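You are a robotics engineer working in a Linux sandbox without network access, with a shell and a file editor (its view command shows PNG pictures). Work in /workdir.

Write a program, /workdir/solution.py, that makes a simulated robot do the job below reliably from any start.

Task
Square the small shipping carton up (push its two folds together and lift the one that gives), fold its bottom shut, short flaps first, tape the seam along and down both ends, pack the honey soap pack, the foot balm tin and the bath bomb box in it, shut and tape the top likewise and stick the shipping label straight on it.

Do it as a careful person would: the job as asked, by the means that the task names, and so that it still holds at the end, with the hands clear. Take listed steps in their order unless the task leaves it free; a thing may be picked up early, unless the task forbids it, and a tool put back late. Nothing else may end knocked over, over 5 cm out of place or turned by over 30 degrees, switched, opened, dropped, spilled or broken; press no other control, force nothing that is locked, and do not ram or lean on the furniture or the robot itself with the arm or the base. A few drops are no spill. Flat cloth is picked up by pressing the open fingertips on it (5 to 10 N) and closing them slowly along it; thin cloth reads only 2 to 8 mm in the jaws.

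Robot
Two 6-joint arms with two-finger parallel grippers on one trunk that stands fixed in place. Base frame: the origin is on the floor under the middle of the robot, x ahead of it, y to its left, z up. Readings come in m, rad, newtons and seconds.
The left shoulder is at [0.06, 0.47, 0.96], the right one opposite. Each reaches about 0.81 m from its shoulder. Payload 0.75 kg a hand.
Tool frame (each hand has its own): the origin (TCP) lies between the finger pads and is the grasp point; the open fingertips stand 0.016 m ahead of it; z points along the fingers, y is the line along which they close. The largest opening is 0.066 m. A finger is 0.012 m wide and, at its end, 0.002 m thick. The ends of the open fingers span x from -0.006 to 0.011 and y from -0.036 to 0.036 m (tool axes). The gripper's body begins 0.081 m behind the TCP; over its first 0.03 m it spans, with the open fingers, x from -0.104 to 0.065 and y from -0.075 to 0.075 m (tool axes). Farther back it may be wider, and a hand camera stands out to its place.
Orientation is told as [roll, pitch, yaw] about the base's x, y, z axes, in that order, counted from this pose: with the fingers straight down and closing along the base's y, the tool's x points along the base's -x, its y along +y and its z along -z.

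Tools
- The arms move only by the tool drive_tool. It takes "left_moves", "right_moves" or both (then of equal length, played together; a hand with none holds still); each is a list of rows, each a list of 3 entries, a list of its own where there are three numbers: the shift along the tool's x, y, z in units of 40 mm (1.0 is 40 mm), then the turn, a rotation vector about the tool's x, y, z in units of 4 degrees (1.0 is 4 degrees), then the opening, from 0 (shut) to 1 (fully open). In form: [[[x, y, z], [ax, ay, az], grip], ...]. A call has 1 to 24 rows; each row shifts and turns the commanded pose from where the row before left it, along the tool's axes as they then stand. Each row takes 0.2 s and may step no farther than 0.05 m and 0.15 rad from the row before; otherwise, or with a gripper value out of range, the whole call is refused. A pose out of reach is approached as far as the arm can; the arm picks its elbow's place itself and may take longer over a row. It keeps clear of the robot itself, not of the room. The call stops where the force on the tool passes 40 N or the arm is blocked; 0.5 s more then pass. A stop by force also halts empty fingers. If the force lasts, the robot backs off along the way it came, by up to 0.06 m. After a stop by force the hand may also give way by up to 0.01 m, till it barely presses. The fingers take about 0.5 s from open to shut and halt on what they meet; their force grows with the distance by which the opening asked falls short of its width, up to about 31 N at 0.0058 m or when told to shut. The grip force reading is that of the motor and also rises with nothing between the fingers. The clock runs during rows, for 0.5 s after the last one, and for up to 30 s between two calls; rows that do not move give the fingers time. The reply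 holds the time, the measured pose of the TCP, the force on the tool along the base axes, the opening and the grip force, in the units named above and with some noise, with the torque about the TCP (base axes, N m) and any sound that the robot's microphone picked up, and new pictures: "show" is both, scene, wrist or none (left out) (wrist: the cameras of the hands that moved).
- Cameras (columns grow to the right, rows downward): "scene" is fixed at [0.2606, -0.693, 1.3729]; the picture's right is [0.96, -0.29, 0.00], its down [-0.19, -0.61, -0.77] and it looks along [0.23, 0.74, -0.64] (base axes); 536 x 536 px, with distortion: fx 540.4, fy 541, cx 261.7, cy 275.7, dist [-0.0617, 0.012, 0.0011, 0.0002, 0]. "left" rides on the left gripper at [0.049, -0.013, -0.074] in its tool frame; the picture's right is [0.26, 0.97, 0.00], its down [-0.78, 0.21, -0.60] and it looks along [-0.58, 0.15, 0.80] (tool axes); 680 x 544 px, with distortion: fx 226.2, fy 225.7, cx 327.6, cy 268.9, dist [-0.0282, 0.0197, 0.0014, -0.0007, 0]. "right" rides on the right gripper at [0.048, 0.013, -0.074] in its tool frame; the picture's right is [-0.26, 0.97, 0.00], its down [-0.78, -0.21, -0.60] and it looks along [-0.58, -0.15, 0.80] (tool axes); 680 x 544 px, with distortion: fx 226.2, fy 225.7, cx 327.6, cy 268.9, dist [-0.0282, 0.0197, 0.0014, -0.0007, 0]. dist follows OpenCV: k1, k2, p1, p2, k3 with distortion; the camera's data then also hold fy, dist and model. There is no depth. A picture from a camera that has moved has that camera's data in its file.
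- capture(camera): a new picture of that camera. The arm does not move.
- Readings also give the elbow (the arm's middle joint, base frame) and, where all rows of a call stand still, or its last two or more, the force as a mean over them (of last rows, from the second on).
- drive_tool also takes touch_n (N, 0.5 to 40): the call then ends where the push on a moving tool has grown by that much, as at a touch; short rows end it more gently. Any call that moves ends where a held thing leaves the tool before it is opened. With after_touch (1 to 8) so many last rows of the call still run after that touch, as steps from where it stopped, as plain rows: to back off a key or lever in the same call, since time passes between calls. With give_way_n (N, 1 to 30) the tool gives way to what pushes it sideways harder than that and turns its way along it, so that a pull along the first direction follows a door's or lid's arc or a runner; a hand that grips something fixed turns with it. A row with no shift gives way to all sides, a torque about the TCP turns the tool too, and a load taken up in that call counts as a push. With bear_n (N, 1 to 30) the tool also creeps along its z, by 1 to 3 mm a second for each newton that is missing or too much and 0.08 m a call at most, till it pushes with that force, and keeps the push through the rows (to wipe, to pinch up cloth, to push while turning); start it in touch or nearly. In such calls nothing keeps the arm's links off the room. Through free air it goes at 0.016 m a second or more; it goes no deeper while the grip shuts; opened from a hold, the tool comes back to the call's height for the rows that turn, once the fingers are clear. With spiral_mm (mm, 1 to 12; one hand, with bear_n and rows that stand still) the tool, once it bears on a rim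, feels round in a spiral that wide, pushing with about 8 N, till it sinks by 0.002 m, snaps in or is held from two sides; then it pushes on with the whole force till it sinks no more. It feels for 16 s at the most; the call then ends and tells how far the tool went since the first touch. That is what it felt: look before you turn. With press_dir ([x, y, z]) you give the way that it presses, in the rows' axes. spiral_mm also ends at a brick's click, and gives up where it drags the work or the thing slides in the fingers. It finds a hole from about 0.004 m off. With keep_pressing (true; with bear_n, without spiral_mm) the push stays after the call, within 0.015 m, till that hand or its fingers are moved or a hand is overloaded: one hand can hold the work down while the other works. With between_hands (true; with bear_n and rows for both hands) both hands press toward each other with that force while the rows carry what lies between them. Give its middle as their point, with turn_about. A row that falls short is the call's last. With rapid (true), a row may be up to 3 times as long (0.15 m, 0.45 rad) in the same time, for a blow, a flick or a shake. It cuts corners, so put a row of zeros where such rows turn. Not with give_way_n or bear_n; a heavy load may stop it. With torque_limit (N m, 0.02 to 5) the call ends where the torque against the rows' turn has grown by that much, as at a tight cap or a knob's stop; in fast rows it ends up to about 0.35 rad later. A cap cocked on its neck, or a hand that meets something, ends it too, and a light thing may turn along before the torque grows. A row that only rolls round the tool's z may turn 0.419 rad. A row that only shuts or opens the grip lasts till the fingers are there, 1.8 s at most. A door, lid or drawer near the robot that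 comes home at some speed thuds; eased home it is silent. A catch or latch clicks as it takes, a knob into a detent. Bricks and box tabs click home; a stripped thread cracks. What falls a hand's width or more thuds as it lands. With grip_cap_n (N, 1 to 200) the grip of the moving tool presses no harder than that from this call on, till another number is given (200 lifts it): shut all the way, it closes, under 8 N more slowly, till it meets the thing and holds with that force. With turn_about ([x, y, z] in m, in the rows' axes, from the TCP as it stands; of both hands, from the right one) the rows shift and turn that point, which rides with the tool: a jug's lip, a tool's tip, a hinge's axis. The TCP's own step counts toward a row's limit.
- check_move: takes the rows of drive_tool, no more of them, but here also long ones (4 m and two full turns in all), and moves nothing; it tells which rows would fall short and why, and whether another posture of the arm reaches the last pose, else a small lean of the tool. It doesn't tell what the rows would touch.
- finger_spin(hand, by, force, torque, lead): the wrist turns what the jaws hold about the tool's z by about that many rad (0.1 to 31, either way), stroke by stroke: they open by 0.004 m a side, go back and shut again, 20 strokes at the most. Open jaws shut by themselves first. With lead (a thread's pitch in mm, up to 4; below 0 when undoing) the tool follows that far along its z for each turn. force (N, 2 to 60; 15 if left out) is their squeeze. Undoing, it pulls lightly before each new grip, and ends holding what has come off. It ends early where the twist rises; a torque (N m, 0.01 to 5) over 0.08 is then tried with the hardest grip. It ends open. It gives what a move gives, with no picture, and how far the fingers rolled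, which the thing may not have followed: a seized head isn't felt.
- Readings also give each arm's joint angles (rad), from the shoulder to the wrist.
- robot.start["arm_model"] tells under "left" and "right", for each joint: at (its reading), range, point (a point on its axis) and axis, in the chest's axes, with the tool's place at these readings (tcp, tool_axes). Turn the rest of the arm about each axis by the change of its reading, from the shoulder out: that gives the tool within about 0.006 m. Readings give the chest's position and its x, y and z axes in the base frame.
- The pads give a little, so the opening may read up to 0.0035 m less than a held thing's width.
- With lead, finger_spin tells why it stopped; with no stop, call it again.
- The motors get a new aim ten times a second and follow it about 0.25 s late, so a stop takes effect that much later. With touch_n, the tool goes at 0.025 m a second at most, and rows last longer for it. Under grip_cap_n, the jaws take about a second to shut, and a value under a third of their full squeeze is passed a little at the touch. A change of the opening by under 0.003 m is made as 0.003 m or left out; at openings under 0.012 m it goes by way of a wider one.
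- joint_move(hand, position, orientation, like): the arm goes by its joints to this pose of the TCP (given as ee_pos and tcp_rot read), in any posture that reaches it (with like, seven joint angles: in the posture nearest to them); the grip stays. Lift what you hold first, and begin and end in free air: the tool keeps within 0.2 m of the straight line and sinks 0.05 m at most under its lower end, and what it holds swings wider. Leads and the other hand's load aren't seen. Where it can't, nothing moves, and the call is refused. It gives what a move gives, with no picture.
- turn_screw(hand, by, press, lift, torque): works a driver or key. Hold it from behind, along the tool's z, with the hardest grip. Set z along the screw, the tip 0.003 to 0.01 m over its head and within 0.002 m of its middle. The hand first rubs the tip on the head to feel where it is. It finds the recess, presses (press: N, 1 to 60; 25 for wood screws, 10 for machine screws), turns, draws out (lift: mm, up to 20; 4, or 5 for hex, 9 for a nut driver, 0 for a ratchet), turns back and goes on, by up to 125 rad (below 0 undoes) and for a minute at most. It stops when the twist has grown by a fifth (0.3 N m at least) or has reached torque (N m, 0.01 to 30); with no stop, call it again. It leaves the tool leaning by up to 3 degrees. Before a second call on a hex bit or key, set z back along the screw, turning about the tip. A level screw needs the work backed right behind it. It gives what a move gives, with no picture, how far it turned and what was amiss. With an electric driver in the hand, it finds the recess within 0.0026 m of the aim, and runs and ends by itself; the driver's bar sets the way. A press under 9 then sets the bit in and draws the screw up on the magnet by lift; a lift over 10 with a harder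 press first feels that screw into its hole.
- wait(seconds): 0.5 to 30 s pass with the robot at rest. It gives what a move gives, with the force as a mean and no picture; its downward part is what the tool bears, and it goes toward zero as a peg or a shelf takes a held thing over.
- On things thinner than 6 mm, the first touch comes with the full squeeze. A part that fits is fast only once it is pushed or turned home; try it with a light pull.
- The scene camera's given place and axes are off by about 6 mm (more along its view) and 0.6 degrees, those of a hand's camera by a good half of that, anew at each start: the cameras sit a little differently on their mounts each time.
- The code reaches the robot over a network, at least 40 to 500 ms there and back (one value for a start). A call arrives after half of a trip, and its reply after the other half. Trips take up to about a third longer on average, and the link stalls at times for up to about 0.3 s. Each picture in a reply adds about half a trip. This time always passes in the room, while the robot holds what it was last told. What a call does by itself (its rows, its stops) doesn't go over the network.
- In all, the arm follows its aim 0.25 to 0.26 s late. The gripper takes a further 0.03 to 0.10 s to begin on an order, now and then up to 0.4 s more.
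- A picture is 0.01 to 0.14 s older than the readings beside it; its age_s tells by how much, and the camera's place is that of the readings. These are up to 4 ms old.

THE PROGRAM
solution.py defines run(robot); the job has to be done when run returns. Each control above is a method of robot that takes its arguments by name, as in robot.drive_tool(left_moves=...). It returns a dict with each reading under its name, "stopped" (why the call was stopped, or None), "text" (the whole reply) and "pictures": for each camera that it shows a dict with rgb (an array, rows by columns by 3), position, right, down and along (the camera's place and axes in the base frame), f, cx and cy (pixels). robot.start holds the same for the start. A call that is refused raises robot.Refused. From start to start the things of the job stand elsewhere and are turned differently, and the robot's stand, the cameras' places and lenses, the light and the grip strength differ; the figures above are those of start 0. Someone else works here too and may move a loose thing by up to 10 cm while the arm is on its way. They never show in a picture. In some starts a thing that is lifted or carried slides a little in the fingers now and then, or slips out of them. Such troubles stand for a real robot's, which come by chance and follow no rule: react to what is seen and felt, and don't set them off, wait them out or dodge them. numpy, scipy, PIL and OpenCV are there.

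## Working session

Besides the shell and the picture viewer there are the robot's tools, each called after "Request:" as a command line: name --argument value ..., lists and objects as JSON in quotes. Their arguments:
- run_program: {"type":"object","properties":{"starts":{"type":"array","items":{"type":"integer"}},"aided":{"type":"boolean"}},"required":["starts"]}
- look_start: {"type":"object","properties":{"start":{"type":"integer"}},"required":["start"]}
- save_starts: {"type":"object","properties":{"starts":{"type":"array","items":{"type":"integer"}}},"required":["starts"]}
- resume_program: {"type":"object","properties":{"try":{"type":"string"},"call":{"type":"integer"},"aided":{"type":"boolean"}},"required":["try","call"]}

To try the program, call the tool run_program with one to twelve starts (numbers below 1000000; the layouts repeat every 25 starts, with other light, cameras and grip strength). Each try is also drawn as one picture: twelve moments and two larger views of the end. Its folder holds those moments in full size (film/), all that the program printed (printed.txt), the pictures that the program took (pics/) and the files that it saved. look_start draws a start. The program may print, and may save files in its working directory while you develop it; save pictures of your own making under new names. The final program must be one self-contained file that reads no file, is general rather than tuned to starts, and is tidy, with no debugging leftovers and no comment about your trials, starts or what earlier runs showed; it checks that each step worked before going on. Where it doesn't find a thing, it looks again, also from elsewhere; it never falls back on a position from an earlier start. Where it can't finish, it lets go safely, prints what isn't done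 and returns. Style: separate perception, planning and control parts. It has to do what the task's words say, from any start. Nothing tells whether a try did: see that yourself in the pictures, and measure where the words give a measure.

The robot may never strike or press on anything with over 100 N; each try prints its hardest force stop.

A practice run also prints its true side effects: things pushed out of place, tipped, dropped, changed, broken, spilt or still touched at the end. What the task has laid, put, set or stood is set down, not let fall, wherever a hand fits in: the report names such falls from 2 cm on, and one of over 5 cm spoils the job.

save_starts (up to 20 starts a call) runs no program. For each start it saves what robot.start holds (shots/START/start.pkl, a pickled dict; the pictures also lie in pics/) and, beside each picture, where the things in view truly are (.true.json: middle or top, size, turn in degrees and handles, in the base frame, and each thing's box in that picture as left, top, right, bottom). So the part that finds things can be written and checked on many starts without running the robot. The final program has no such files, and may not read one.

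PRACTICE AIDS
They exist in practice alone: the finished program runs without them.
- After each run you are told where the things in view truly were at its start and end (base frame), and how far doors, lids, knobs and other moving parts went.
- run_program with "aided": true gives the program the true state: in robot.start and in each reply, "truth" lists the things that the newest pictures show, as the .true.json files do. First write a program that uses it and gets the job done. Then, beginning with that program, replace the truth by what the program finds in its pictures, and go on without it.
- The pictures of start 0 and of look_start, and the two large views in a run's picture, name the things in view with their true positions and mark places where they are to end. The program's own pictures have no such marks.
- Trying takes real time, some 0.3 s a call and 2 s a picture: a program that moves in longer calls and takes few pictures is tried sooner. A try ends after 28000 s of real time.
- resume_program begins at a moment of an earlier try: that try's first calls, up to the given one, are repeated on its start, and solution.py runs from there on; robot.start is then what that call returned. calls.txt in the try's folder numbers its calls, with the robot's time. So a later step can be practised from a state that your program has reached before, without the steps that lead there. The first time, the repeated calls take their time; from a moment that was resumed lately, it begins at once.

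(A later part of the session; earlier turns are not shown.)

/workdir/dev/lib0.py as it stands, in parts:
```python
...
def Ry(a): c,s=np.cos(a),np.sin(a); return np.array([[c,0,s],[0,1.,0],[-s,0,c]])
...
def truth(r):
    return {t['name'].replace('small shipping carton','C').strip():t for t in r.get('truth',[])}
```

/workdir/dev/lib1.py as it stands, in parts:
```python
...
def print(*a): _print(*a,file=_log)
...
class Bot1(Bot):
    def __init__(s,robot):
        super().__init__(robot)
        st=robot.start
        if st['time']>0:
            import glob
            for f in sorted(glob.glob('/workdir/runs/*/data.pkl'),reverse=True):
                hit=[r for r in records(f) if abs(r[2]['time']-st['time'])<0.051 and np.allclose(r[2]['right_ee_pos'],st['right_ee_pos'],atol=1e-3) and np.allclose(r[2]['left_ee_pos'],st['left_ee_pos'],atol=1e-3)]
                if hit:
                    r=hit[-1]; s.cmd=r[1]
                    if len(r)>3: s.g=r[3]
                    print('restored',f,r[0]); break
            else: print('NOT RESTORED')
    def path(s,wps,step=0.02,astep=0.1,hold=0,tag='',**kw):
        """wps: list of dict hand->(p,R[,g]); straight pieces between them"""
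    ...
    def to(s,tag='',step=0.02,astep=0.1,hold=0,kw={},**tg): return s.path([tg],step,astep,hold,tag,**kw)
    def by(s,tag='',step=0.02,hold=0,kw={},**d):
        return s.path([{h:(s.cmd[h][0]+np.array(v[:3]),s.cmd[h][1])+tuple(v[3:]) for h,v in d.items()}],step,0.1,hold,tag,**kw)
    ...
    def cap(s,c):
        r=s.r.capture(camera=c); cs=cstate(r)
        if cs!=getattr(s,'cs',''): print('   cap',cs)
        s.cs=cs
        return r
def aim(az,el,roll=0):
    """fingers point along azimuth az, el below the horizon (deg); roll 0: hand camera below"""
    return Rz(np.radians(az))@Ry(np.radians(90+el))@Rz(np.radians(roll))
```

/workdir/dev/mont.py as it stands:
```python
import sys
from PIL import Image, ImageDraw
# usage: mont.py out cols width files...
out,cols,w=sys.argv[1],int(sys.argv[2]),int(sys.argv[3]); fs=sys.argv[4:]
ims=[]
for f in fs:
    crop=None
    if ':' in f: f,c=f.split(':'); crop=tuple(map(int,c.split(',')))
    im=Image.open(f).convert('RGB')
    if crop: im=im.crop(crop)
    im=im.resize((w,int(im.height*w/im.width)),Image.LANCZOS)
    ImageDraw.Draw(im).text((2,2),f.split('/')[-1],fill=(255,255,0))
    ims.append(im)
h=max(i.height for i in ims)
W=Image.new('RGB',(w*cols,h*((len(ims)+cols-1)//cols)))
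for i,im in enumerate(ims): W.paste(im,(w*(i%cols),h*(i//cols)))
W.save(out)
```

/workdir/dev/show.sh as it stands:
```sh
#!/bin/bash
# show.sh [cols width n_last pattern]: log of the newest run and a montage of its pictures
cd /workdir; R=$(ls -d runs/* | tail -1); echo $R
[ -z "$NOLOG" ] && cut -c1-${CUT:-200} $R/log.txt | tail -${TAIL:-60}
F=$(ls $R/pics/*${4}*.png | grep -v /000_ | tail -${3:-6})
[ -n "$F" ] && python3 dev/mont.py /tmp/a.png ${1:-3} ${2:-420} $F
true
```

Request:
resume_program --try "runs/010_start2" --call 13 --aided true

```text
start 2: the program ran to its end; ended at 60 s after 23 calls; force stops 0; side effects: gift carton left bottom is still touched; picture: runs/011_start2/film.png
truly, at the start (base frame, m): small shipping carton middle [0.445, -0.145, 0.742], turned -90.0 degrees; honey soap pack middle [0.461, 0.181, 0.754], turned 15.0 degrees; small shipping carton inside top [0.4, -0.145, 0.818], turned -90.0 degrees; foot balm tin middle [0.426, 0.086, 0.756], turned -16.0 degrees; bath bomb box middle [0.329, 0.103, 0.761], turned 121.0 degrees; shipping label middle [0.585, 0.125, 0.815], turned -90.0 degrees; small shipping carton left bottom flap middle [0.36, -0.11, 0.748], turned to 0.0 degrees (shut 90.0, open 0.0); small shipping carton front bottom flap middle [0.356, -0.145, 0.742], turned to 0.0 degrees (shut 90.0, open 0.0); small shipping carton back bottom flap middle [0.356, -0.295, 0.751], turned to 0.0 degrees (shut 90.0, open 0.0); small shipping carton left wall middle [0.445, -0.11, 0.748], turned to 2.0 degrees (shut 90.0, open 0.0); small shipping carton back wall middle [0.445, -0.295, 0.751], turned to 178.0 degrees (shut 90.0, open 0.0); label feeder middle [0.611, 0.125, 0.777], turned -90.0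 degrees; small shipping carton left top flap middle [0.53, -0.11, 0.748], turned to 0.0 degrees (shut 90.0, open 0.0); small shipping carton front top flap middle [0.534, -0.145, 0.742], turned to 0.0 degrees (shut 90.0, open 0.0); small shipping carton back top flap middle [0.534, -0.295, 0.751], turned to 0.0 degrees (shut 90.0, open 0.0)
truly, at the end (base frame, m): small shipping carton middle [0.448, -0.15, 0.742], turned -90.0 degrees; honey soap pack middle [0.461, 0.181, 0.754], turned 15.0 degrees; small shipping carton inside top [0.403, -0.15, 0.818], turned -90.0 degrees; foot balm tin middle [0.426, 0.086, 0.756], turned -16.0 degrees; bath bomb box middle [0.329, 0.103, 0.761], turned 121.0 degrees; shipping label middle [0.585, 0.125, 0.815], turned -90.0 degrees; small shipping carton left wall middle [0.448, -0.115, 0.748], turned to 2.0 degrees (shut 90.0, open 0.0); small shipping carton left bottom flap middle [0.363, -0.115, 0.748], turned to 0.3 degrees (shut 90.0, open 0.0); small shipping carton front bottom flap middle [0.359, -0.15, 0.742], turned to 0.0 degrees (shut 90.0, open 0.0); small shipping carton left top flap middle [0.533, -0.115, 0.748], turned to 0.0 degrees (shut 90.0, open 0.0); small shipping carton front top flap middle [0.536, -0.15, 0.742], turned to -0.0 degrees (shut 90.0, open 0.0); small shipping carton back bottom flap middle [0.358, -0.3, 0.751], turned to 0.0 degrees (shut 90.0, open 0.0); small shipping carton back wall middle [0.447, -0.3, 0.751], turned to 178.0 degrees (shut 90.0, open 0.0); small shipping carton back top flap middle [0.536, -0.3, 0.751], turned to 0.0 degrees (shut 90.0, open 0.0); label feeder middle [0.611, 0.125, 0.777], turned -90.0 degrees; blue tape gun middle [0.449, -0.571, 0.769],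 turned 15.0 degrees
truly, parts that move: small shipping carton left bottom flap turns from 90 (shut) to 0 (open) degrees: 0 at the start, 0 to 0.3 on the way, 0.3 at the end; small shipping carton front bottom flap turns from 90 (shut) to 0 (open) degrees: 0 at the start, 0 to 0 on the way, 0 at the end; small shipping carton back bottom flap turns from 90 (shut) to 0 (open) degrees: 0 at the start, 0 to 0 on the way, 0 at the end; small shipping carton left wall turns from 90 (shut) to 0 (open) degrees: 2 at the start, 2 to 2 on the way, 2 at the end; small shipping carton back wall turns from 90 (shut) to 0 (open) degrees: 178 at the start, 178 to 178 on the way, 178 at the end; small shipping carton left top flap turns from 90 (shut) to 0 (open) degrees: 0 at the start, 0 to 0 on the way, 0 at the end; small shipping carton front top flap turns from 90 (shut) to 0 (open) degrees: 0 at the start, 0 to 0 on the way, -0 at the end; small shipping carton back top flap turns from 90 (shut) to 0 (open) degrees: 0 at the start, 0 to 0 on the way, 0 at the end
```

```bash
cd /workdir; dev/show.sh 4 400 8 | grep -v "C\["
```

```text
runs/011_start2
NOT RESTORED
[lift] t=20 R[ 0.42  -0.568  0.881] e[ 1. -1.  5.] F[ 0. -1. -0.] w66
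    [0.449, -0.571, 0.769] 15.0 0 [0.74, 0.798] [[0.363, -0.612, 0.769]] M [0.0, -0.04, 0.02] 0.1
[lift] t=23 R[ 0.418 -0.568  0.93 ] e[ 0. -1.  3.] F[0. 0. 0.] w66
    [0.449, -0.571, 0.769] 15.0 0 [0.74, 0.798] [[0.363, -0.612, 0.769]] M [-0.01, -0.03, 0.04] 0.0
[lift] t=25 R[ 0.417 -0.568  0.991] e[-2. -0.  4.] F[ 1. -0. -1.] w66
    [0.449, -0.571, 0.769] 15.0 0 [0.74, 0.798] [[0.363, -0.612, 0.769]] M [0.05, -0.06, 0.04] 0.0
[yaw] t=30 R[ 0.446 -0.454  1.05 ] e[-4. -4. 10.] F[-2. -0. -0.] w66
    [0.449, -0.571, 0.769] 15.0 0 [0.74, 0.798] [[0.363, -0.612, 0.769]] M [0.03, -0.03, 0.02] 0.1
[tilt] t=33 R[ 0.53  -0.285  1.009] e[-0. -5.  9.] F[-3.  0. -0.] w66
[] t=38 L[ 0.42  -0.066  0.851] e[0. 4. 1.] F[-2.  4.  1.] w66
[] t=39 L[ 0.424 -0.072  0.794] e[ 4. -2.  9.] F[ 0. -0.  1.] w66
STOP stopped in row 8 (left hand): the force on the tool changed by as much as was asked; the c
[tl] t=42 L[ 0.424 -0.072  0.766] e[0. 0. 0.] F[-0. -0.  4.] w66
[tl] t=43 L[ 0.425 -0.074  0.766] e[ 1. -2. 12.] F[-2.  5.  6.] w66
[tg] t=47 R[ 0.534 -0.285  0.926] e[ 4. -5. 16.] F[-1.  0.  0.] w66
[press] t=49 R[ 0.535 -0.285  0.913] e[ 5. -5. 15.] F[-0. -0.  1.] w66
[draw] t=52 R[ 0.495 -0.288  0.902] e[ 5. -8.  4.] F[ 3.  0. -1.] w66
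    [0.449, -0.571, 0.769] 15.0 0 [0.74, 0.798] [[0.363, -0.612, 0.769]] M [-0.02, 0.05, 0.01] 0.0
[draw] t=54 R[ 0.453 -0.288  0.903] e[ 3. -8.  5.] F[ 2.  0. -1.] w66
    [0.449, -0.571, 0.769] 15.0 0 [0.74, 0.798] [[0.363, -0.612, 0.769]] M [0.02, 0.02, 0.02] 0.0
[draw] t=56 R[ 0.415 -0.287  0.903] e[ 5. -7.  5.] F[ 1. -0. -1.] w66
    [0.449, -0.571, 0.769] 15.0 0 [0.74, 0.798] [[0.363, -0.612, 0.769]] M [0.0, 0.02, 0.04] 0.0
[draw] t=58 R[ 0.376 -0.287  0.904] e[ 6. -7.  6.] F[ 2. -0. -2.] w66
    [0.449, -0.571, 0.769] 15.0 0 [0.74, 0.798] [[0.363, -0.612, 0.769]] M [0.0, 0.05, 0.02] 0.0
```

View /tmp/a.png

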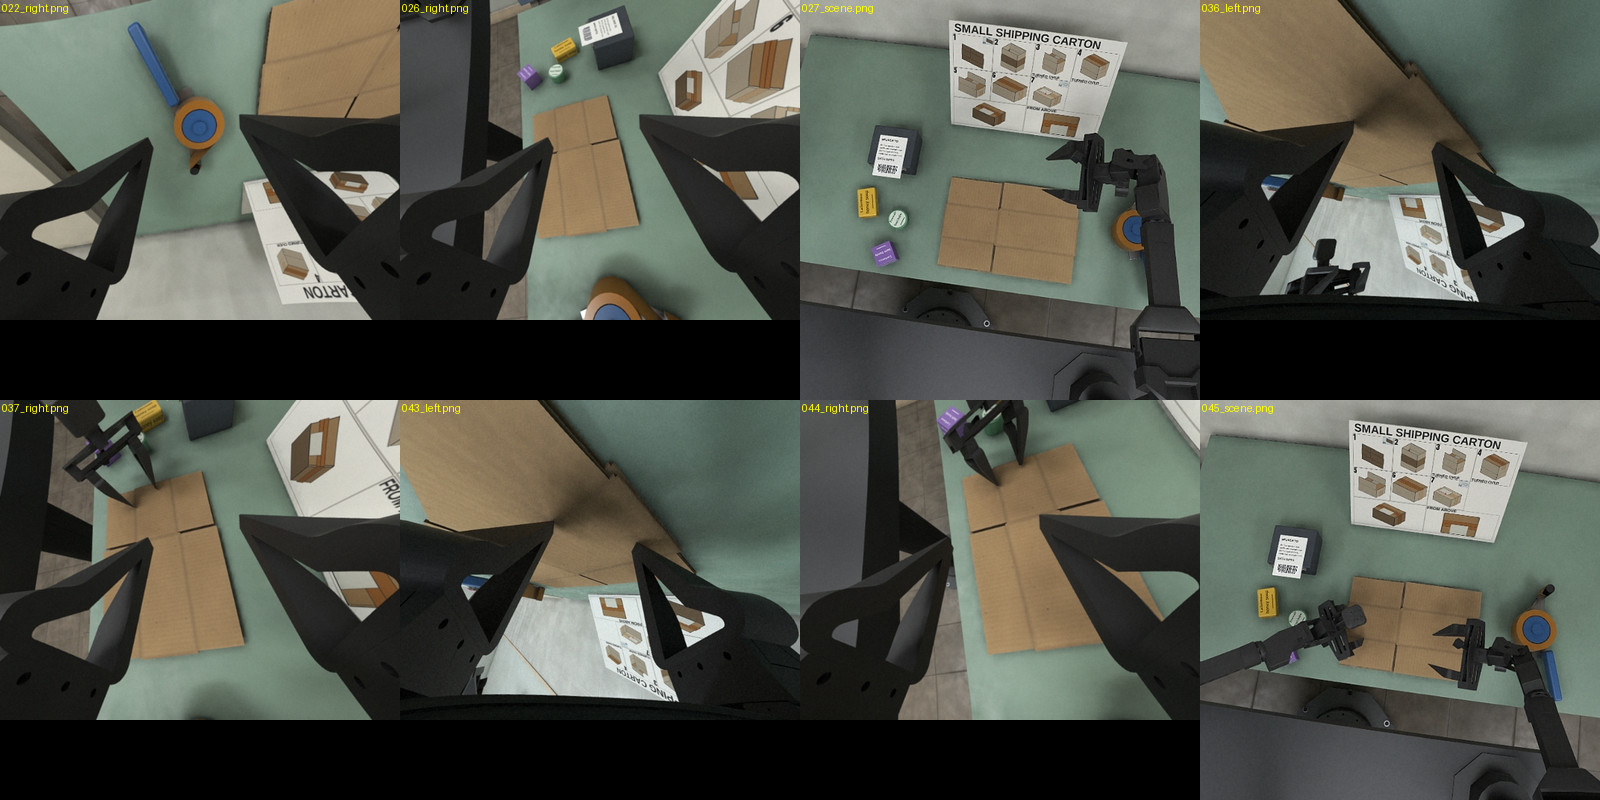

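```bash
cd /workdir; sed -i "s/abs(r\[2\]\['time'\]-st\['time'\])<0.051/-0.051<st['time']-r[2]['time']<2.0/; s/else: print('NOT RESTORED')/else: raise RuntimeError('not restored')/" dev/lib1.py; rm runs/011_start2/data.pkl
```

```text
(no output)
```

Request:
resume_program --try "runs/010_start2" --call 13 --aided true

```text
start 2: the program ran to its end; ended at 58 s after 23 calls; force stops 0; side effects: gift carton left bottom is still touched; gift gun is still touched; picture: runs/012_start2/film.png
truly, at the start (base frame, m): small shipping carton middle [0.445, -0.145, 0.742], turned -90.0 degrees; honey soap pack middle [0.461, 0.181, 0.754], turned 15.0 degrees; small shipping carton inside top [0.4, -0.145, 0.818], turned -90.0 degrees; foot balm tin middle [0.426, 0.086, 0.756], turned -16.0 degrees; bath bomb box middle [0.329, 0.103, 0.761], turned 121.0 degrees; shipping label middle [0.585, 0.125, 0.815], turned -90.0 degrees; small shipping carton left bottom flap middle [0.36, -0.11, 0.748], turned to 0.0 degrees (shut 90.0, open 0.0); small shipping carton front bottom flap middle [0.356, -0.145, 0.742], turned to 0.0 degrees (shut 90.0, open 0.0); small shipping carton back bottom flap middle [0.356, -0.295, 0.751], turned to 0.0 degrees (shut 90.0, open 0.0); small shipping carton left wall middle [0.445, -0.11, 0.748], turned to 2.0 degrees (shut 90.0, open 0.0); small shipping carton back wall middle [0.445, -0.295, 0.751], turned to 178.0 degrees (shut 90.0, open 0.0); label feeder middle [0.611, 0.125, 0.777], turned -90.0 degrees; small shipping carton left top flap middle [0.53, -0.11, 0.748], turned to 0.0 degrees (shut 90.0, open 0.0); small shipping carton front top flap middle [0.534, -0.145, 0.742], turned to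 0.0 degrees (shut 90.0, open 0.0); small shipping carton back top flap middle [0.534, -0.295, 0.751], turned to 0.0 degrees (shut 90.0, open 0.0)
truly, at the end (base frame, m): small shipping carton middle [0.448, -0.149, 0.742], turned -90.0 degrees; honey soap pack middle [0.461, 0.181, 0.754], turned 15.0 degrees; small shipping carton inside top [0.403, -0.15, 0.819], turned -90.0 degrees; foot balm tin middle [0.426, 0.086, 0.756], turned -16.0 degrees; bath bomb box middle [0.329, 0.103, 0.761], turned 121.0 degrees; shipping label middle [0.585, 0.125, 0.815], turned -90.0 degrees; small shipping carton left wall middle [0.448, -0.114, 0.749], turned to 2.0 degrees (shut 90.0, open 0.0); small shipping carton left bottom flap middle [0.363, -0.114, 0.749], turned to 0.2 degrees (shut 90.0, open 0.0); blue tape gun middle [0.394, -0.288, 0.903], turned -173.0 degrees; small shipping carton front bottom flap middle [0.359, -0.149, 0.742], turned to 0.1 degrees (shut 90.0, open 0.0); small shipping carton left top flap middle [0.533, -0.115, 0.749], turned to 0.0 degrees (shut 90.0, open 0.0); small shipping carton front top flap middle [0.537, -0.15, 0.743], turned to 0.1 degrees (shut 90.0, open 0.0); small shipping carton back bottom flap middle [0.358, -0.299, 0.75], turned to 0.6 degrees (shut 90.0, open 0.0); small shipping carton back wall middle [0.447, -0.299, 0.751], turned to 178.0 degrees (shut 90.0, open 0.0); small shipping carton back top flap middle [0.536, -0.3, 0.751], turned to 0.0 degrees (shut 90.0, open 0.0); label feeder middle [0.611, 0.125, 0.777], turned -90.0 degrees
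truly, parts that move: small shipping carton left bottom flap turns from 90 (shut) to 0 (open) degrees: 0 at the start, 0 to 0.3 on the way, 0.2 at the end; small shipping carton front bottom flap turns from 90 (shut) to 0 (open) degrees: 0 at the start, 0 to 0.1 on the way, 0.1 at the end; small shipping carton back bottom flap turns from 90 (shut) to 0 (open) degrees: 0 at the start, 0 to 0.6 on the way, 0.6 at the end; small shipping carton left wall turns from 90 (shut) to 0 (open) degrees: 2 at the start, 2 to 2 on the way, 2 at the end; small shipping carton back wall turns from 90 (shut) to 0 (open) degrees: 178 at the start, 178 to 178 on the way, 178 at the end; small shipping carton left top flap turns from 90 (shut) to 0 (open) degrees: 0 at the start, 0 to 0 on the way, 0 at the end; small shipping carton front top flap turns from 90 (shut) to 0 (open) degrees: 0 at the start, 0 to 0.1 on the way, 0.1 at the end; small shipping carton back top flap turns from 90 (shut) to 0 (open) degrees: 0 at the start, 0 to 0 on the way, 0 at the end
```

```bash
cd /workdir; dev/show.sh 4 400 8 | grep -v "C\["
```

```text
runs/012_start2
restored /workdir/runs/010_start2/data.pkl lift
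[lift] t=20 R[ 0.419 -0.568  0.876] e[ -7.   7. -16.] F[ 0. -1. -4.] w22
    [0.469, -0.544, 0.85] 7.0 35 [0.735, 0.965] [[0.393, -0.57, 0.902]] M [-0.12, 0.19, 0.02] 31.6
[lift] t=23 R[ 0.42  -0.569  0.924] e[ -6.   6. -18.] F[ 0.  0. -4.] w22
    [0.468, -0.544, 0.893] 8.0 40 [0.769, 1.018] [[0.398, -0.571, 0.952]] M [-0.13, 0.24, 0.04] 32.2
[lift] t=25 R[ 0.422 -0.572  0.984] e[ -4.   3. -17.] F[ 1. -0. -6.] w22
    [0.469, -0.546, 0.953] 8.0 40 [0.829, 1.078] [[0.399, -0.573, 1.012]] M [-0.07, 0.21, 0.04] 32.0
[yaw] t=30 R[ 0.447 -0.451  1.032] e[-3. -1. -8.] F[-1. -0. -4.] w22
    [0.462, -0.498, 0.999] -92.0 40 [0.875, 1.123] [[0.448, -0.427, 1.06]] M [0.29, 0.09, 0.01] 32.3
[tilt] t=34 R[ 0.527 -0.282  0.992] e[-3. -2. -8.] F[-3.  0. -4.] w22
    [0.546, -0.291, 0.94] -158.0 89 [0.783, 1.096] [[0.532, -0.29, 1.034]] M [-0.01, 0.1, 0.01] 32.1
[] t=38 L[ 0.421 -0.066  0.849] e[ 1.  4. -1.] F[-2.  4.  1.] w66
[] t=39 L[ 0.425 -0.071  0.792] e[ 5. -1.  7.] F[-0.  0.  2.] w66
STOP stopped in row 8 (left hand): the force on the tool changed by as much as was asked; the c
[tl] t=42 L[ 0.425 -0.073  0.766] e[0. 0. 0.] F[ 1. -2.  3.] w66
[tl] t=43 L[ 0.426 -0.074  0.766] e[ 1. -1. 12.] F[-2.  3.  5.] w66
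STOP stopped in row 10 (right hand): the force on the tool changed by as much as was asked; the
[tg] t=46 R[ 0.526 -0.281  0.956] e[0. 0. 0.] F[-1.  0. -0.] w22
    [0.546, -0.29, 0.904] -169.0 90 [0.748, 1.06] [[0.532, -0.289, 0.998]] M [0.17, 0.08, -0.02] 31.4
[press] t=48 R[ 0.528 -0.28   0.955] e[ 2.  1. 12.] F[-1. -1.  6.] w22
    [0.548, -0.289, 0.904] -168.0 89 [0.747, 1.06] [[0.534, -0.288, 0.998]] M [-0.13, 0.56, 0.04] 31.9
[draw] t=51 R[ 0.494 -0.282  0.955] e[ 7. -1. 12.] F[ 3. -0.  9.] w22
    [0.513, -0.29, 0.904] -173.0 90 [0.748, 1.06] [[0.499, -0.289, 0.998]] M [0.02, 0.34, 0.0] 32.1
[draw] t=53 R[ 0.452 -0.282  0.955] e[ 6. -1. 12.] F[ 4. -0. 10.] w22
    [0.472, -0.29, 0.904] -173.0 90 [0.748, 1.06] [[0.458, -0.289, 0.998]] M [0.01, 0.42, 0.02] 31.8
[draw] t=55 R[ 0.413 -0.281  0.955] e[ 6.  0. 11.] F[ 2.  0. 11.] w22
    [0.433, -0.288, 0.904] -175.0 90 [0.748, 1.059] [[0.419, -0.287, 0.998]] M [0.01, 0.5, 0.01] 32.1
[draw] t=57 R[ 0.373 -0.281  0.954] e[ 7.  0. 11.] F[ 3. -0.  8.] w22
    [0.394, -0.288, 0.903] -173.0 90 [0.747, 1.059] [[0.38, -0.287, 0.997]] M [0.07, 0.43, 0.02] 32.1
```

View /tmp/a.png

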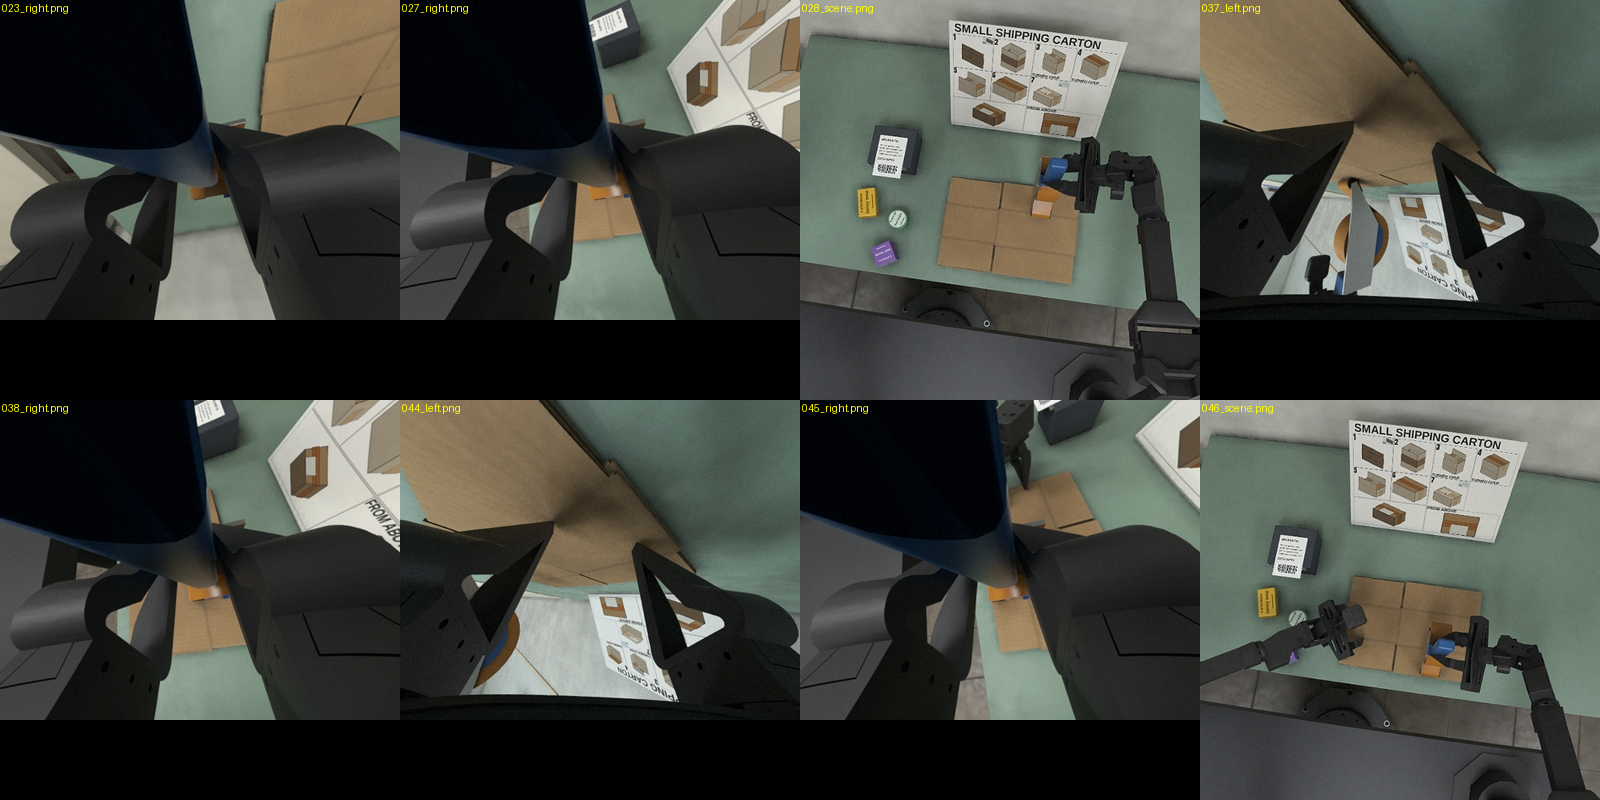

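```bash
cd /workdir; cat > solution.py <<'E'
import os,sys,time
sys.path.insert(0,'/workdir/dev')
from lib1 import *
def run(robot):
    b=Bot1(robot)
    def gs():
        g=truth(b.last).get('blue tape gun'); 
        if g: print('   ',g['centre'],g['yaw'],g['tilt'],g['foot_top_z'],g['handles'],'M',b.last['right_moment'],b.last['right_grasp_force'])
    b.by(left=[0,0,0.08])
    b.to(left=([0.47,-0.17,0.85],aim(-65,10)),step=0.03)
    b.cap('left')
    b.by('up',right=[0,0,0.05],step=0.008,hold=2); gs()
    b.cap('left'); b.cap('scene'); print([t['name'] for t in b.last['truth']])
E
```

```text
(no output)
```

Request:
resume_program --try "runs/012_start2" --call 36 --aided true

```text
start 2: the program ran to its end; ended at 66 s after 6 calls; force stops 0; side effects: gift gun is still touched; picture: runs/013_start2/film.png
truly, at the start (base frame, m): small shipping carton middle [0.445, -0.145, 0.742], turned -90.0 degrees; honey soap pack middle [0.461, 0.181, 0.754], turned 15.0 degrees; small shipping carton inside top [0.4, -0.145, 0.818], turned -90.0 degrees; foot balm tin middle [0.426, 0.086, 0.756], turned -16.0 degrees; bath bomb box middle [0.329, 0.103, 0.761], turned 121.0 degrees; shipping label middle [0.585, 0.125, 0.815], turned -90.0 degrees; small shipping carton left bottom flap middle [0.36, -0.11, 0.748], turned to 0.0 degrees (shut 90.0, open 0.0); small shipping carton front bottom flap middle [0.356, -0.145, 0.742], turned to 0.0 degrees (shut 90.0, open 0.0); small shipping carton back bottom flap middle [0.356, -0.295, 0.751], turned to 0.0 degrees (shut 90.0, open 0.0); small shipping carton left wall middle [0.445, -0.11, 0.748], turned to 2.0 degrees (shut 90.0, open 0.0); small shipping carton back wall middle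 [0.445, -0.295, 0.751], turned to 178.0 degrees (shut 90.0, open 0.0); label feeder middle [0.611, 0.125, 0.777], turned -90.0 degrees; small shipping carton left top flap middle [0.53, -0.11, 0.748], turned to 0.0 degrees (shut 90.0, open 0.0); small shipping carton front top flap middle [0.534, -0.145, 0.742], turned to 0.0 degrees (shut 90.0, open 0.0); small shipping carton back top flap middle [0.534, -0.295, 0.751], turned to 0.0 degrees (shut 90.0, open 0.0)
truly, at the end (base frame, m): honey soap pack middle [0.461, 0.181, 0.754], turned 15.0 degrees; small shipping carton inside top [0.403, -0.149, 0.818], turned -90.0 degrees; foot balm tin middle [0.426, 0.086, 0.756], turned -16.0 degrees; bath bomb box middle [0.329, 0.103, 0.761], turned 121.0 degrees; shipping label middle [0.585, 0.125, 0.815], turned -90.0 degrees; blue tape gun middle [0.383, -0.293, 0.933], turned -149.0 degrees; small shipping carton left wall middle [0.448, -0.114, 0.748], turned to 2.0 degrees (shut 90.0, open 0.0); small shipping carton front top flap middle [0.536, -0.15, 0.742], turned to 0.1 degrees (shut 90.0, open 0.0); small shipping carton left top flap middle [0.533, -0.115, 0.748], turned to 0.0 degrees (shut 90.0, open 0.0); small shipping carton front bottom flap middle [0.359, -0.149, 0.742], turned to 0.1 degrees (shut 90.0, open 0.0); small shipping carton left bottom flap middle [0.363, -0.114, 0.748], turned to 0.2 degrees (shut 90.0, open 0.0); small shipping carton back wall middle [0.447, -0.299, 0.751], turned to 178.0 degrees (shut 90.0, open 0.0); small shipping carton back top flap middle [0.536, -0.3, 0.751], turned to 0.0 degrees (shut 90.0, open 0.0); small shipping carton back bottom flap middle [0.358, -0.299, 0.751], turned to 0.5 degrees (shut 90.0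, open 0.0); label feeder middle [0.611, 0.125, 0.777], turned -90.0 degrees; leaflet middle [0.824, -0.22, 0.873], turned -90.0 degrees
truly, parts that move: small shipping carton left bottom flap turns from 90 (shut) to 0 (open) degrees: 0 at the start, 0 to 0.3 on the way, 0.2 at the end; small shipping carton front bottom flap turns from 90 (shut) to 0 (open) degrees: 0 at the start, 0 to 0.1 on the way, 0.1 at the end; small shipping carton back bottom flap turns from 90 (shut) to 0 (open) degrees: 0 at the start, 0 to 0.6 on the way, 0.5 at the end; small shipping carton left wall turns from 90 (shut) to 0 (open) degrees: 2 at the start, 2 to 2 on the way, 2 at the end; small shipping carton back wall turns from 90 (shut) to 0 (open) degrees: 178 at the start, 178 to 178 on the way, 178 at the end; small shipping carton left top flap turns from 90 (shut) to 0 (open) degrees: 0 at the start, 0 to 0 on the way, 0 at the end; small shipping carton front top flap turns from 90 (shut) to 0 (open) degrees: 0 at the start, 0 to 0.1 on the way, 0.1 at the end; small shipping carton back top flap turns from 90 (shut) to 0 (open) degrees: 0 at the start, 0 to 0 on the way, 0 at the end
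```

```bash
cd /workdir; dev/show.sh 3 530 3 | grep -v "C\["; tail -3 runs/012_start2/calls.txt; head -3 runs/012_start2/calls.txt
```

```text
runs/013_start2
restored /workdir/runs/012_start2/data.pkl draw
[] t=60 L[ 0.423 -0.07   0.83 ] e[-2.  3. -4.] F[ 1. -1. -2.] w66
[] t=62 L[ 0.466 -0.171  0.865] e[-3. -1. 15.] F[-2.  3.  2.] w66
   cap Bb=1 Bt=0 bw=178 Fb=0 Ft=0 Lb=0 Lt=0 lw=2 Rb=-0 rw=2
[up] t=66 R[ 0.365 -0.284  0.985] e[-1. -3. -9.] F[ 2. -1. -5.] w22
      Bb=0 Bt=0 bw=178 Fb=0 Ft=0 Lb=0 Lt=0 lw=2 Rb=-0 rw=2
    [0.383, -0.293, 0.933] -149.0 88 [0.774, 1.091] [[0.372, -0.289, 1.027]] M [0.05, 0.05, -0.03] 32.3
['honey soap pack', 'small shipping carton inside', 'foot balm tin', 'bath bomb box', 'shipping label', 'blue tape gun', 'small shipping carton left wall', 'small shipping carton front top flap', 'sma
34 57.4 s capture
35 57.7 s capture
36 58.1 s capture
1 2.9 s drive_tool
2 3.1 s capture
3 5.5 s drive_tool
```

View /tmp/a.png

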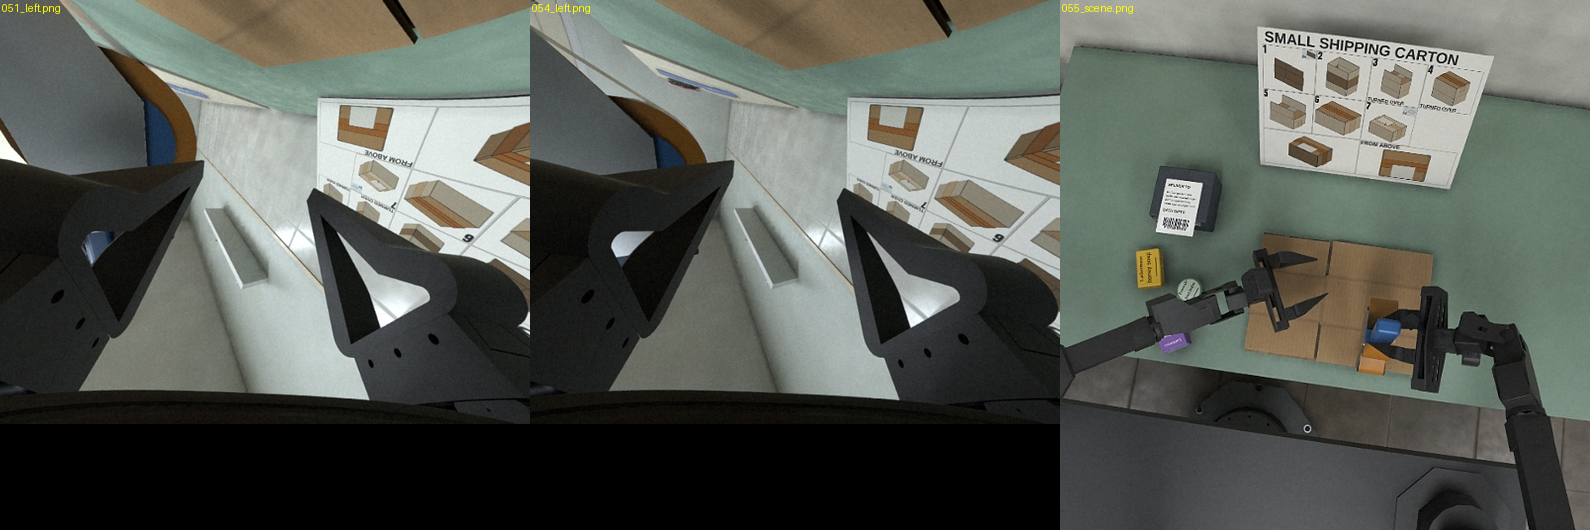

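```bash
cd /workdir; cat > solution.py <<'E'
import os,sys,time
sys.path.insert(0,'/workdir/dev')
from lib1 import *
def run(robot):
    b=Bot1(robot)
    def gs():
        g=truth(b.last).get('blue tape gun'); 
        if g: print('   ',g['centre'],g['tilt'],g['foot_top_z'],'M',b.last['right_moment'],b.last['right_mean force'])
    # gun frame in tool
    R=aim(-90,140); G=np.array([[0,0,-1],[1,0,0],[0,-1,0.]]).T
    TG=R.T@G; off=np.array([0.197,-0.033,0.0])
    def pose(roller,lean):
        Gl=Ry(np.radians(-lean))@G
        return np.array(roller)-Gl@off,Gl@TG.T
    b.by('up',right=[0,0,0.05],step=0.02)
    for lean,x0,x1,y in ((40,0.54,0.44,-0.23),(-25,0.46,0.36,-0.3),(10,0.36,0.46,-0.36)):
        b.to('lean',right=pose([x0,y,0.80],lean),hold=2); gs()
        b.by('tg',right=[0,0,-0.07],step=0.005,kw=dict(touch_n=5))
        b.by('press',right=[0,0,-0.012],step=0.005,hold=4); gs()
        for i in range(2):
            b.by('draw',right=[(x1-x0)/2,0,0],step=0.005,hold=2); gs()
        b.by('up',right=[0,0,0.05],step=0.008,hold=2); gs()
        b.cap('scene')
    b.by('away',right=[0,-0.12,0.03],step=0.01,hold=2); gs()
    b.cap('scene')
E
```

```text
(no output)
```

Request:
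resume_program --try "runs/012_start2" --call 36 --aided true

```text
start 2: the program ran to its end; ended at 116 s after 24 calls; force stops 0; side effects: gift gun is still touched; picture: runs/014_start2/film.png
truly, at the start (base frame, m): small shipping carton middle [0.445, -0.145, 0.742], turned -90.0 degrees; honey soap pack middle [0.461, 0.181, 0.754], turned 15.0 degrees; small shipping carton inside top [0.4, -0.145, 0.818], turned -90.0 degrees; foot balm tin middle [0.426, 0.086, 0.756], turned -16.0 degrees; bath bomb box middle [0.329, 0.103, 0.761], turned 121.0 degrees; shipping label middle [0.585, 0.125, 0.815], turned -90.0 degrees; small shipping carton left bottom flap middle [0.36, -0.11, 0.748], turned to 0.0 degrees (shut 90.0, open 0.0); small shipping carton front bottom flap middle [0.356, -0.145, 0.742], turned to 0.0 degrees (shut 90.0, open 0.0); small shipping carton back bottom flap middle [0.356, -0.295, 0.751], turned to 0.0 degrees (shut 90.0, open 0.0); small shipping carton left wall middle [0.445, -0.11, 0.748], turned to 2.0 degrees (shut 90.0, open 0.0); small shipping carton back wall middle [0.445, -0.295, 0.751], turned to 178.0 degrees (shut 90.0, open 0.0); label feeder middle [0.611, 0.125, 0.777], turned -90.0 degrees; small shipping carton left top flap middle [0.53, -0.11, 0.748], turned to 0.0 degrees (shut 90.0, open 0.0); small shipping carton front top flap middle [0.534, -0.145, 0.742], turned to 0.0 degrees (shut 90.0, open 0.0); small shipping carton back top flap middle [0.534, -0.295, 0.751], turned to 0.0 degrees (shut 90.0, open 0.0)
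truly, at the end (base frame, m): small shipping carton middle [0.444, -0.155, 0.742], turned -96.0 degrees; honey soap pack middle [0.461, 0.181, 0.754], turned 15.0 degrees; small shipping carton inside top [0.4, -0.15, 0.818], turned -96.0 degrees; foot balm tin middle [0.426, 0.086, 0.756], turned -16.0 degrees; bath bomb box middle [0.329, 0.103, 0.761], turned 121.0 degrees; shipping label middle [0.585, 0.125, 0.815], turned -90.0 degrees; small shipping carton left wall middle [0.448, -0.12, 0.748], turned to 2.0 degrees (shut 90.0, open 0.0); small shipping carton left bottom flap middle [0.363, -0.111, 0.748], turned to 0.2 degrees (shut 90.0, open 0.0); blue tape gun middle [0.483, -0.484, 0.974], turned -10.0 degrees; small shipping carton front bottom flap middle [0.356, -0.145, 0.742], turned to 0.1 degrees (shut 90.0, open 0.0); small shipping carton left top flap middle [0.532, -0.129, 0.748], turned to 0.0 degrees (shut 90.0, open 0.0); small shipping carton front top flap middle [0.533, -0.164, 0.742], turned to 0.1 degrees (shut 90.0, open 0.0); small shipping carton back wall middle [0.428, -0.304, 0.751], turned to 178.0 degrees (shut 90.0, open 0.0); small shipping carton back bottom flap middle [0.34, -0.294, 0.751], turned to 0.3 degrees (shut 90.0, open 0.0); small shipping carton back top flap middle [0.517, -0.313, 0.751], turned to 0.4 degrees (shut 90.0, open 0.0); label feeder middle [0.611, 0.125, 0.777], turned -90.0 degrees
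truly, parts that move: small shipping carton left bottom flap turns from 90 (shut) to 0 (open) degrees: 0 at the start, 0 to 0.2 on the way, 0.2 at the end; small shipping carton front bottom flap turns from 90 (shut) to 0 (open) degrees: 0 at the start, 0 to 0.1 on the way, 0.1 at the end; small shipping carton back bottom flap turns from 90 (shut) to 0 (open) degrees: 0 at the start, 0 to 0.6 on the way, 0.3 at the end; small shipping carton left wall turns from 90 (shut) to 0 (open) degrees: 2 at the start, 2 to 2 on the way, 2 at the end; small shipping carton back wall turns from 90 (shut) to 0 (open) degrees: 178 at the start, 178 to 178 on the way, 178 at the end; small shipping carton left top flap turns from 90 (shut) to 0 (open) degrees: 0 at the start, 0 to 0 on the way, 0 at the end; small shipping carton front top flap turns from 90 (shut) to 0 (open) degrees: 0 at the start, 0 to 0.1 on the way, 0.1 at the end; small shipping carton back top flap turns from 90 (shut) to 0 (open) degrees: 0 at the start, 0 to 0.5 on the way, 0.4 at the end
```

```bash
cd /workdir; dev/show.sh 4 400 4 | grep -v "C\["
```

```text
runs/014_start2
restored /workdir/runs/012_start2/data.pkl draw
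[up] t=60 R[ 0.366 -0.283  0.984] e[ -1.  -2. -10.] F[ 1. -1. -5.] w22
[lean] t=62 R[ 0.438 -0.231  0.972] e[-0. -1. -1.] F[ 0. -0. -3.] w22
    [0.494, -0.244, 0.943] 88 [0.784, 1.103] M [0.04, 0.33, 0.04] [0.29, 0.04, -2.43]
STOP stopped in row 11 (right hand): the force on the tool changed by as much as was asked; the
[tg] t=65 R[ 0.441 -0.23   0.929] e[0. 0. 0.] F[2. 0. 0.] w22
[press] t=68 R[ 0.442 -0.228  0.928] e[ 1.  1. 10.] F[-1. -0.  5.] w22
    [0.501, -0.241, 0.903] 89 [0.746, 1.059] M [-0.07, -0.48, -0.07] [-1.15, -0.71, 4.99]
[draw] t=71 R[ 0.396 -0.23   0.927] e[ 5. -0.  9.] F[2. 0. 4.] w22
    [0.456, -0.243, 0.903] 89 [0.747, 1.058] M [0.04, -0.73, 0.04] [2.25, 0.08, 3.1]
[draw] t=74 R[ 0.345 -0.23   0.927] e[ 5.  0. 10.] F[2. 1. 3.] w22
    [0.405, -0.242, 0.903] 89 [0.747, 1.058] M [0.09, -0.71, 0.02] [1.88, 0.25, 2.63]
[up] t=76 R[ 0.336 -0.233  0.958] e[ -5.  -4. -10.] F[ 1.  0. -5.] w22
    [0.392, -0.245, 0.93] 88 [0.77, 1.089] M [0.04, 0.25, 0.01] [0.1, -0.18, -5.56]
[lean] t=81 R[ 0.572 -0.304  0.955] e[-2. -4. -9.] F[-4.  1. -5.] w22
    [0.564, -0.315, 0.903] 89 [0.737, 1.069] M [-0.02, -0.11, 0.01] [-3.5, -0.05, -4.02]
STOP stopped in row 10 (right hand): the force on the tool changed by as much as was asked; the
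[tg] t=83 R[ 0.572 -0.304  0.921] e[0. 0. 0.] F[-1. -0. -2.] w22
[press] t=86 R[ 0.574 -0.304  0.919] e[ 1.  0. 10.] F[ 1. -1.  4.] w22
    [0.566, -0.315, 0.867] 89 [0.702, 1.033] M [-0.01, 0.61, 0.11] [1.0, -1.09, 3.78]
[draw] t=89 R[ 0.526 -0.304  0.915] e[4. 0. 6.] F[ 6. -1.  6.] w22
    [0.518, -0.312, 0.864] 90 [0.699, 1.028] M [0.18, 0.66, -0.03] [5.31, -0.52, 5.11]
[draw] t=92 R[ 0.476 -0.304  0.913] e[4. 1. 4.] F[ 5. -0.  4.] w22
    [0.468, -0.31, 0.862] 90 [0.698, 1.026] M [0.06, 0.59, 0.02] [4.78, -0.62, 3.7]
[up] t=94 R[ 0.469 -0.303  0.949] e[ -3.   1. -10.] F[ 0. -0. -5.] w22
    [0.462, -0.311, 0.897] 90 [0.732, 1.062] M [0.03, -0.13, -0.05] [0.36, -0.05, -5.65]
[lean] t=97 R[ 0.356 -0.359  0.997] e[-2.  1. -2.] F[ 3.  1. -4.] w22
    [0.387, -0.364, 0.95] 89 [0.788, 1.111] M [-0.01, 0.17, 0.04] [1.8, -0.09, -3.95]
STOP stopped in row 11 (right hand): the force on the tool changed by as much as was asked; the
[tg] t=100 R[ 0.357 -0.357  0.958] e[0. 0. 0.] F[ 2. -0.  1.] w22
[press] t=102 R[ 0.359 -0.356  0.956] e[ 2.  1. 10.] F[-2.  0. 10.] w22
    [0.393, -0.362, 0.91] 91 [0.747, 1.072] M [-0.03, 0.37, 0.08] [-0.72, -1.01, 10.83]
[draw] t=106 R[ 0.407 -0.355  0.955] e[-0.  2.  9.] F[-3. -1. 10.] w22
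    [0.436, -0.363, 0.908] 89 [0.748, 1.068] M [0.11, 0.6, 0.0] [-3.12, -0.25, 10.61]
[draw] t=109 R[ 0.457 -0.356  0.955] e[-0.  1.  9.] F[-2. -1.  9.] w23
    [0.485, -0.366, 0.908] 88 [0.747, 1.069] M [0.02, 0.5, -0.02] [-3.15, 0.1, 9.18]
[up] t=111 R[ 0.453 -0.358  0.981] e[ -4.  -1. -15.] F[ 1. -0. -5.] w22
    [0.482, -0.366, 0.934] 88 [0.773, 1.094] M [0.02, 0.11, -0.02] [0.23, 0.05, -5.74]
[away] t=116 R[ 0.453 -0.476  1.021] e[-4.  1. -6.] F[-3.  1. -4.] w22
    [0.483, -0.484, 0.974] 89 [0.812, 1.136] M [0.03, 0.1, -0.03] [-2.15, 1.18, -4.33]
```

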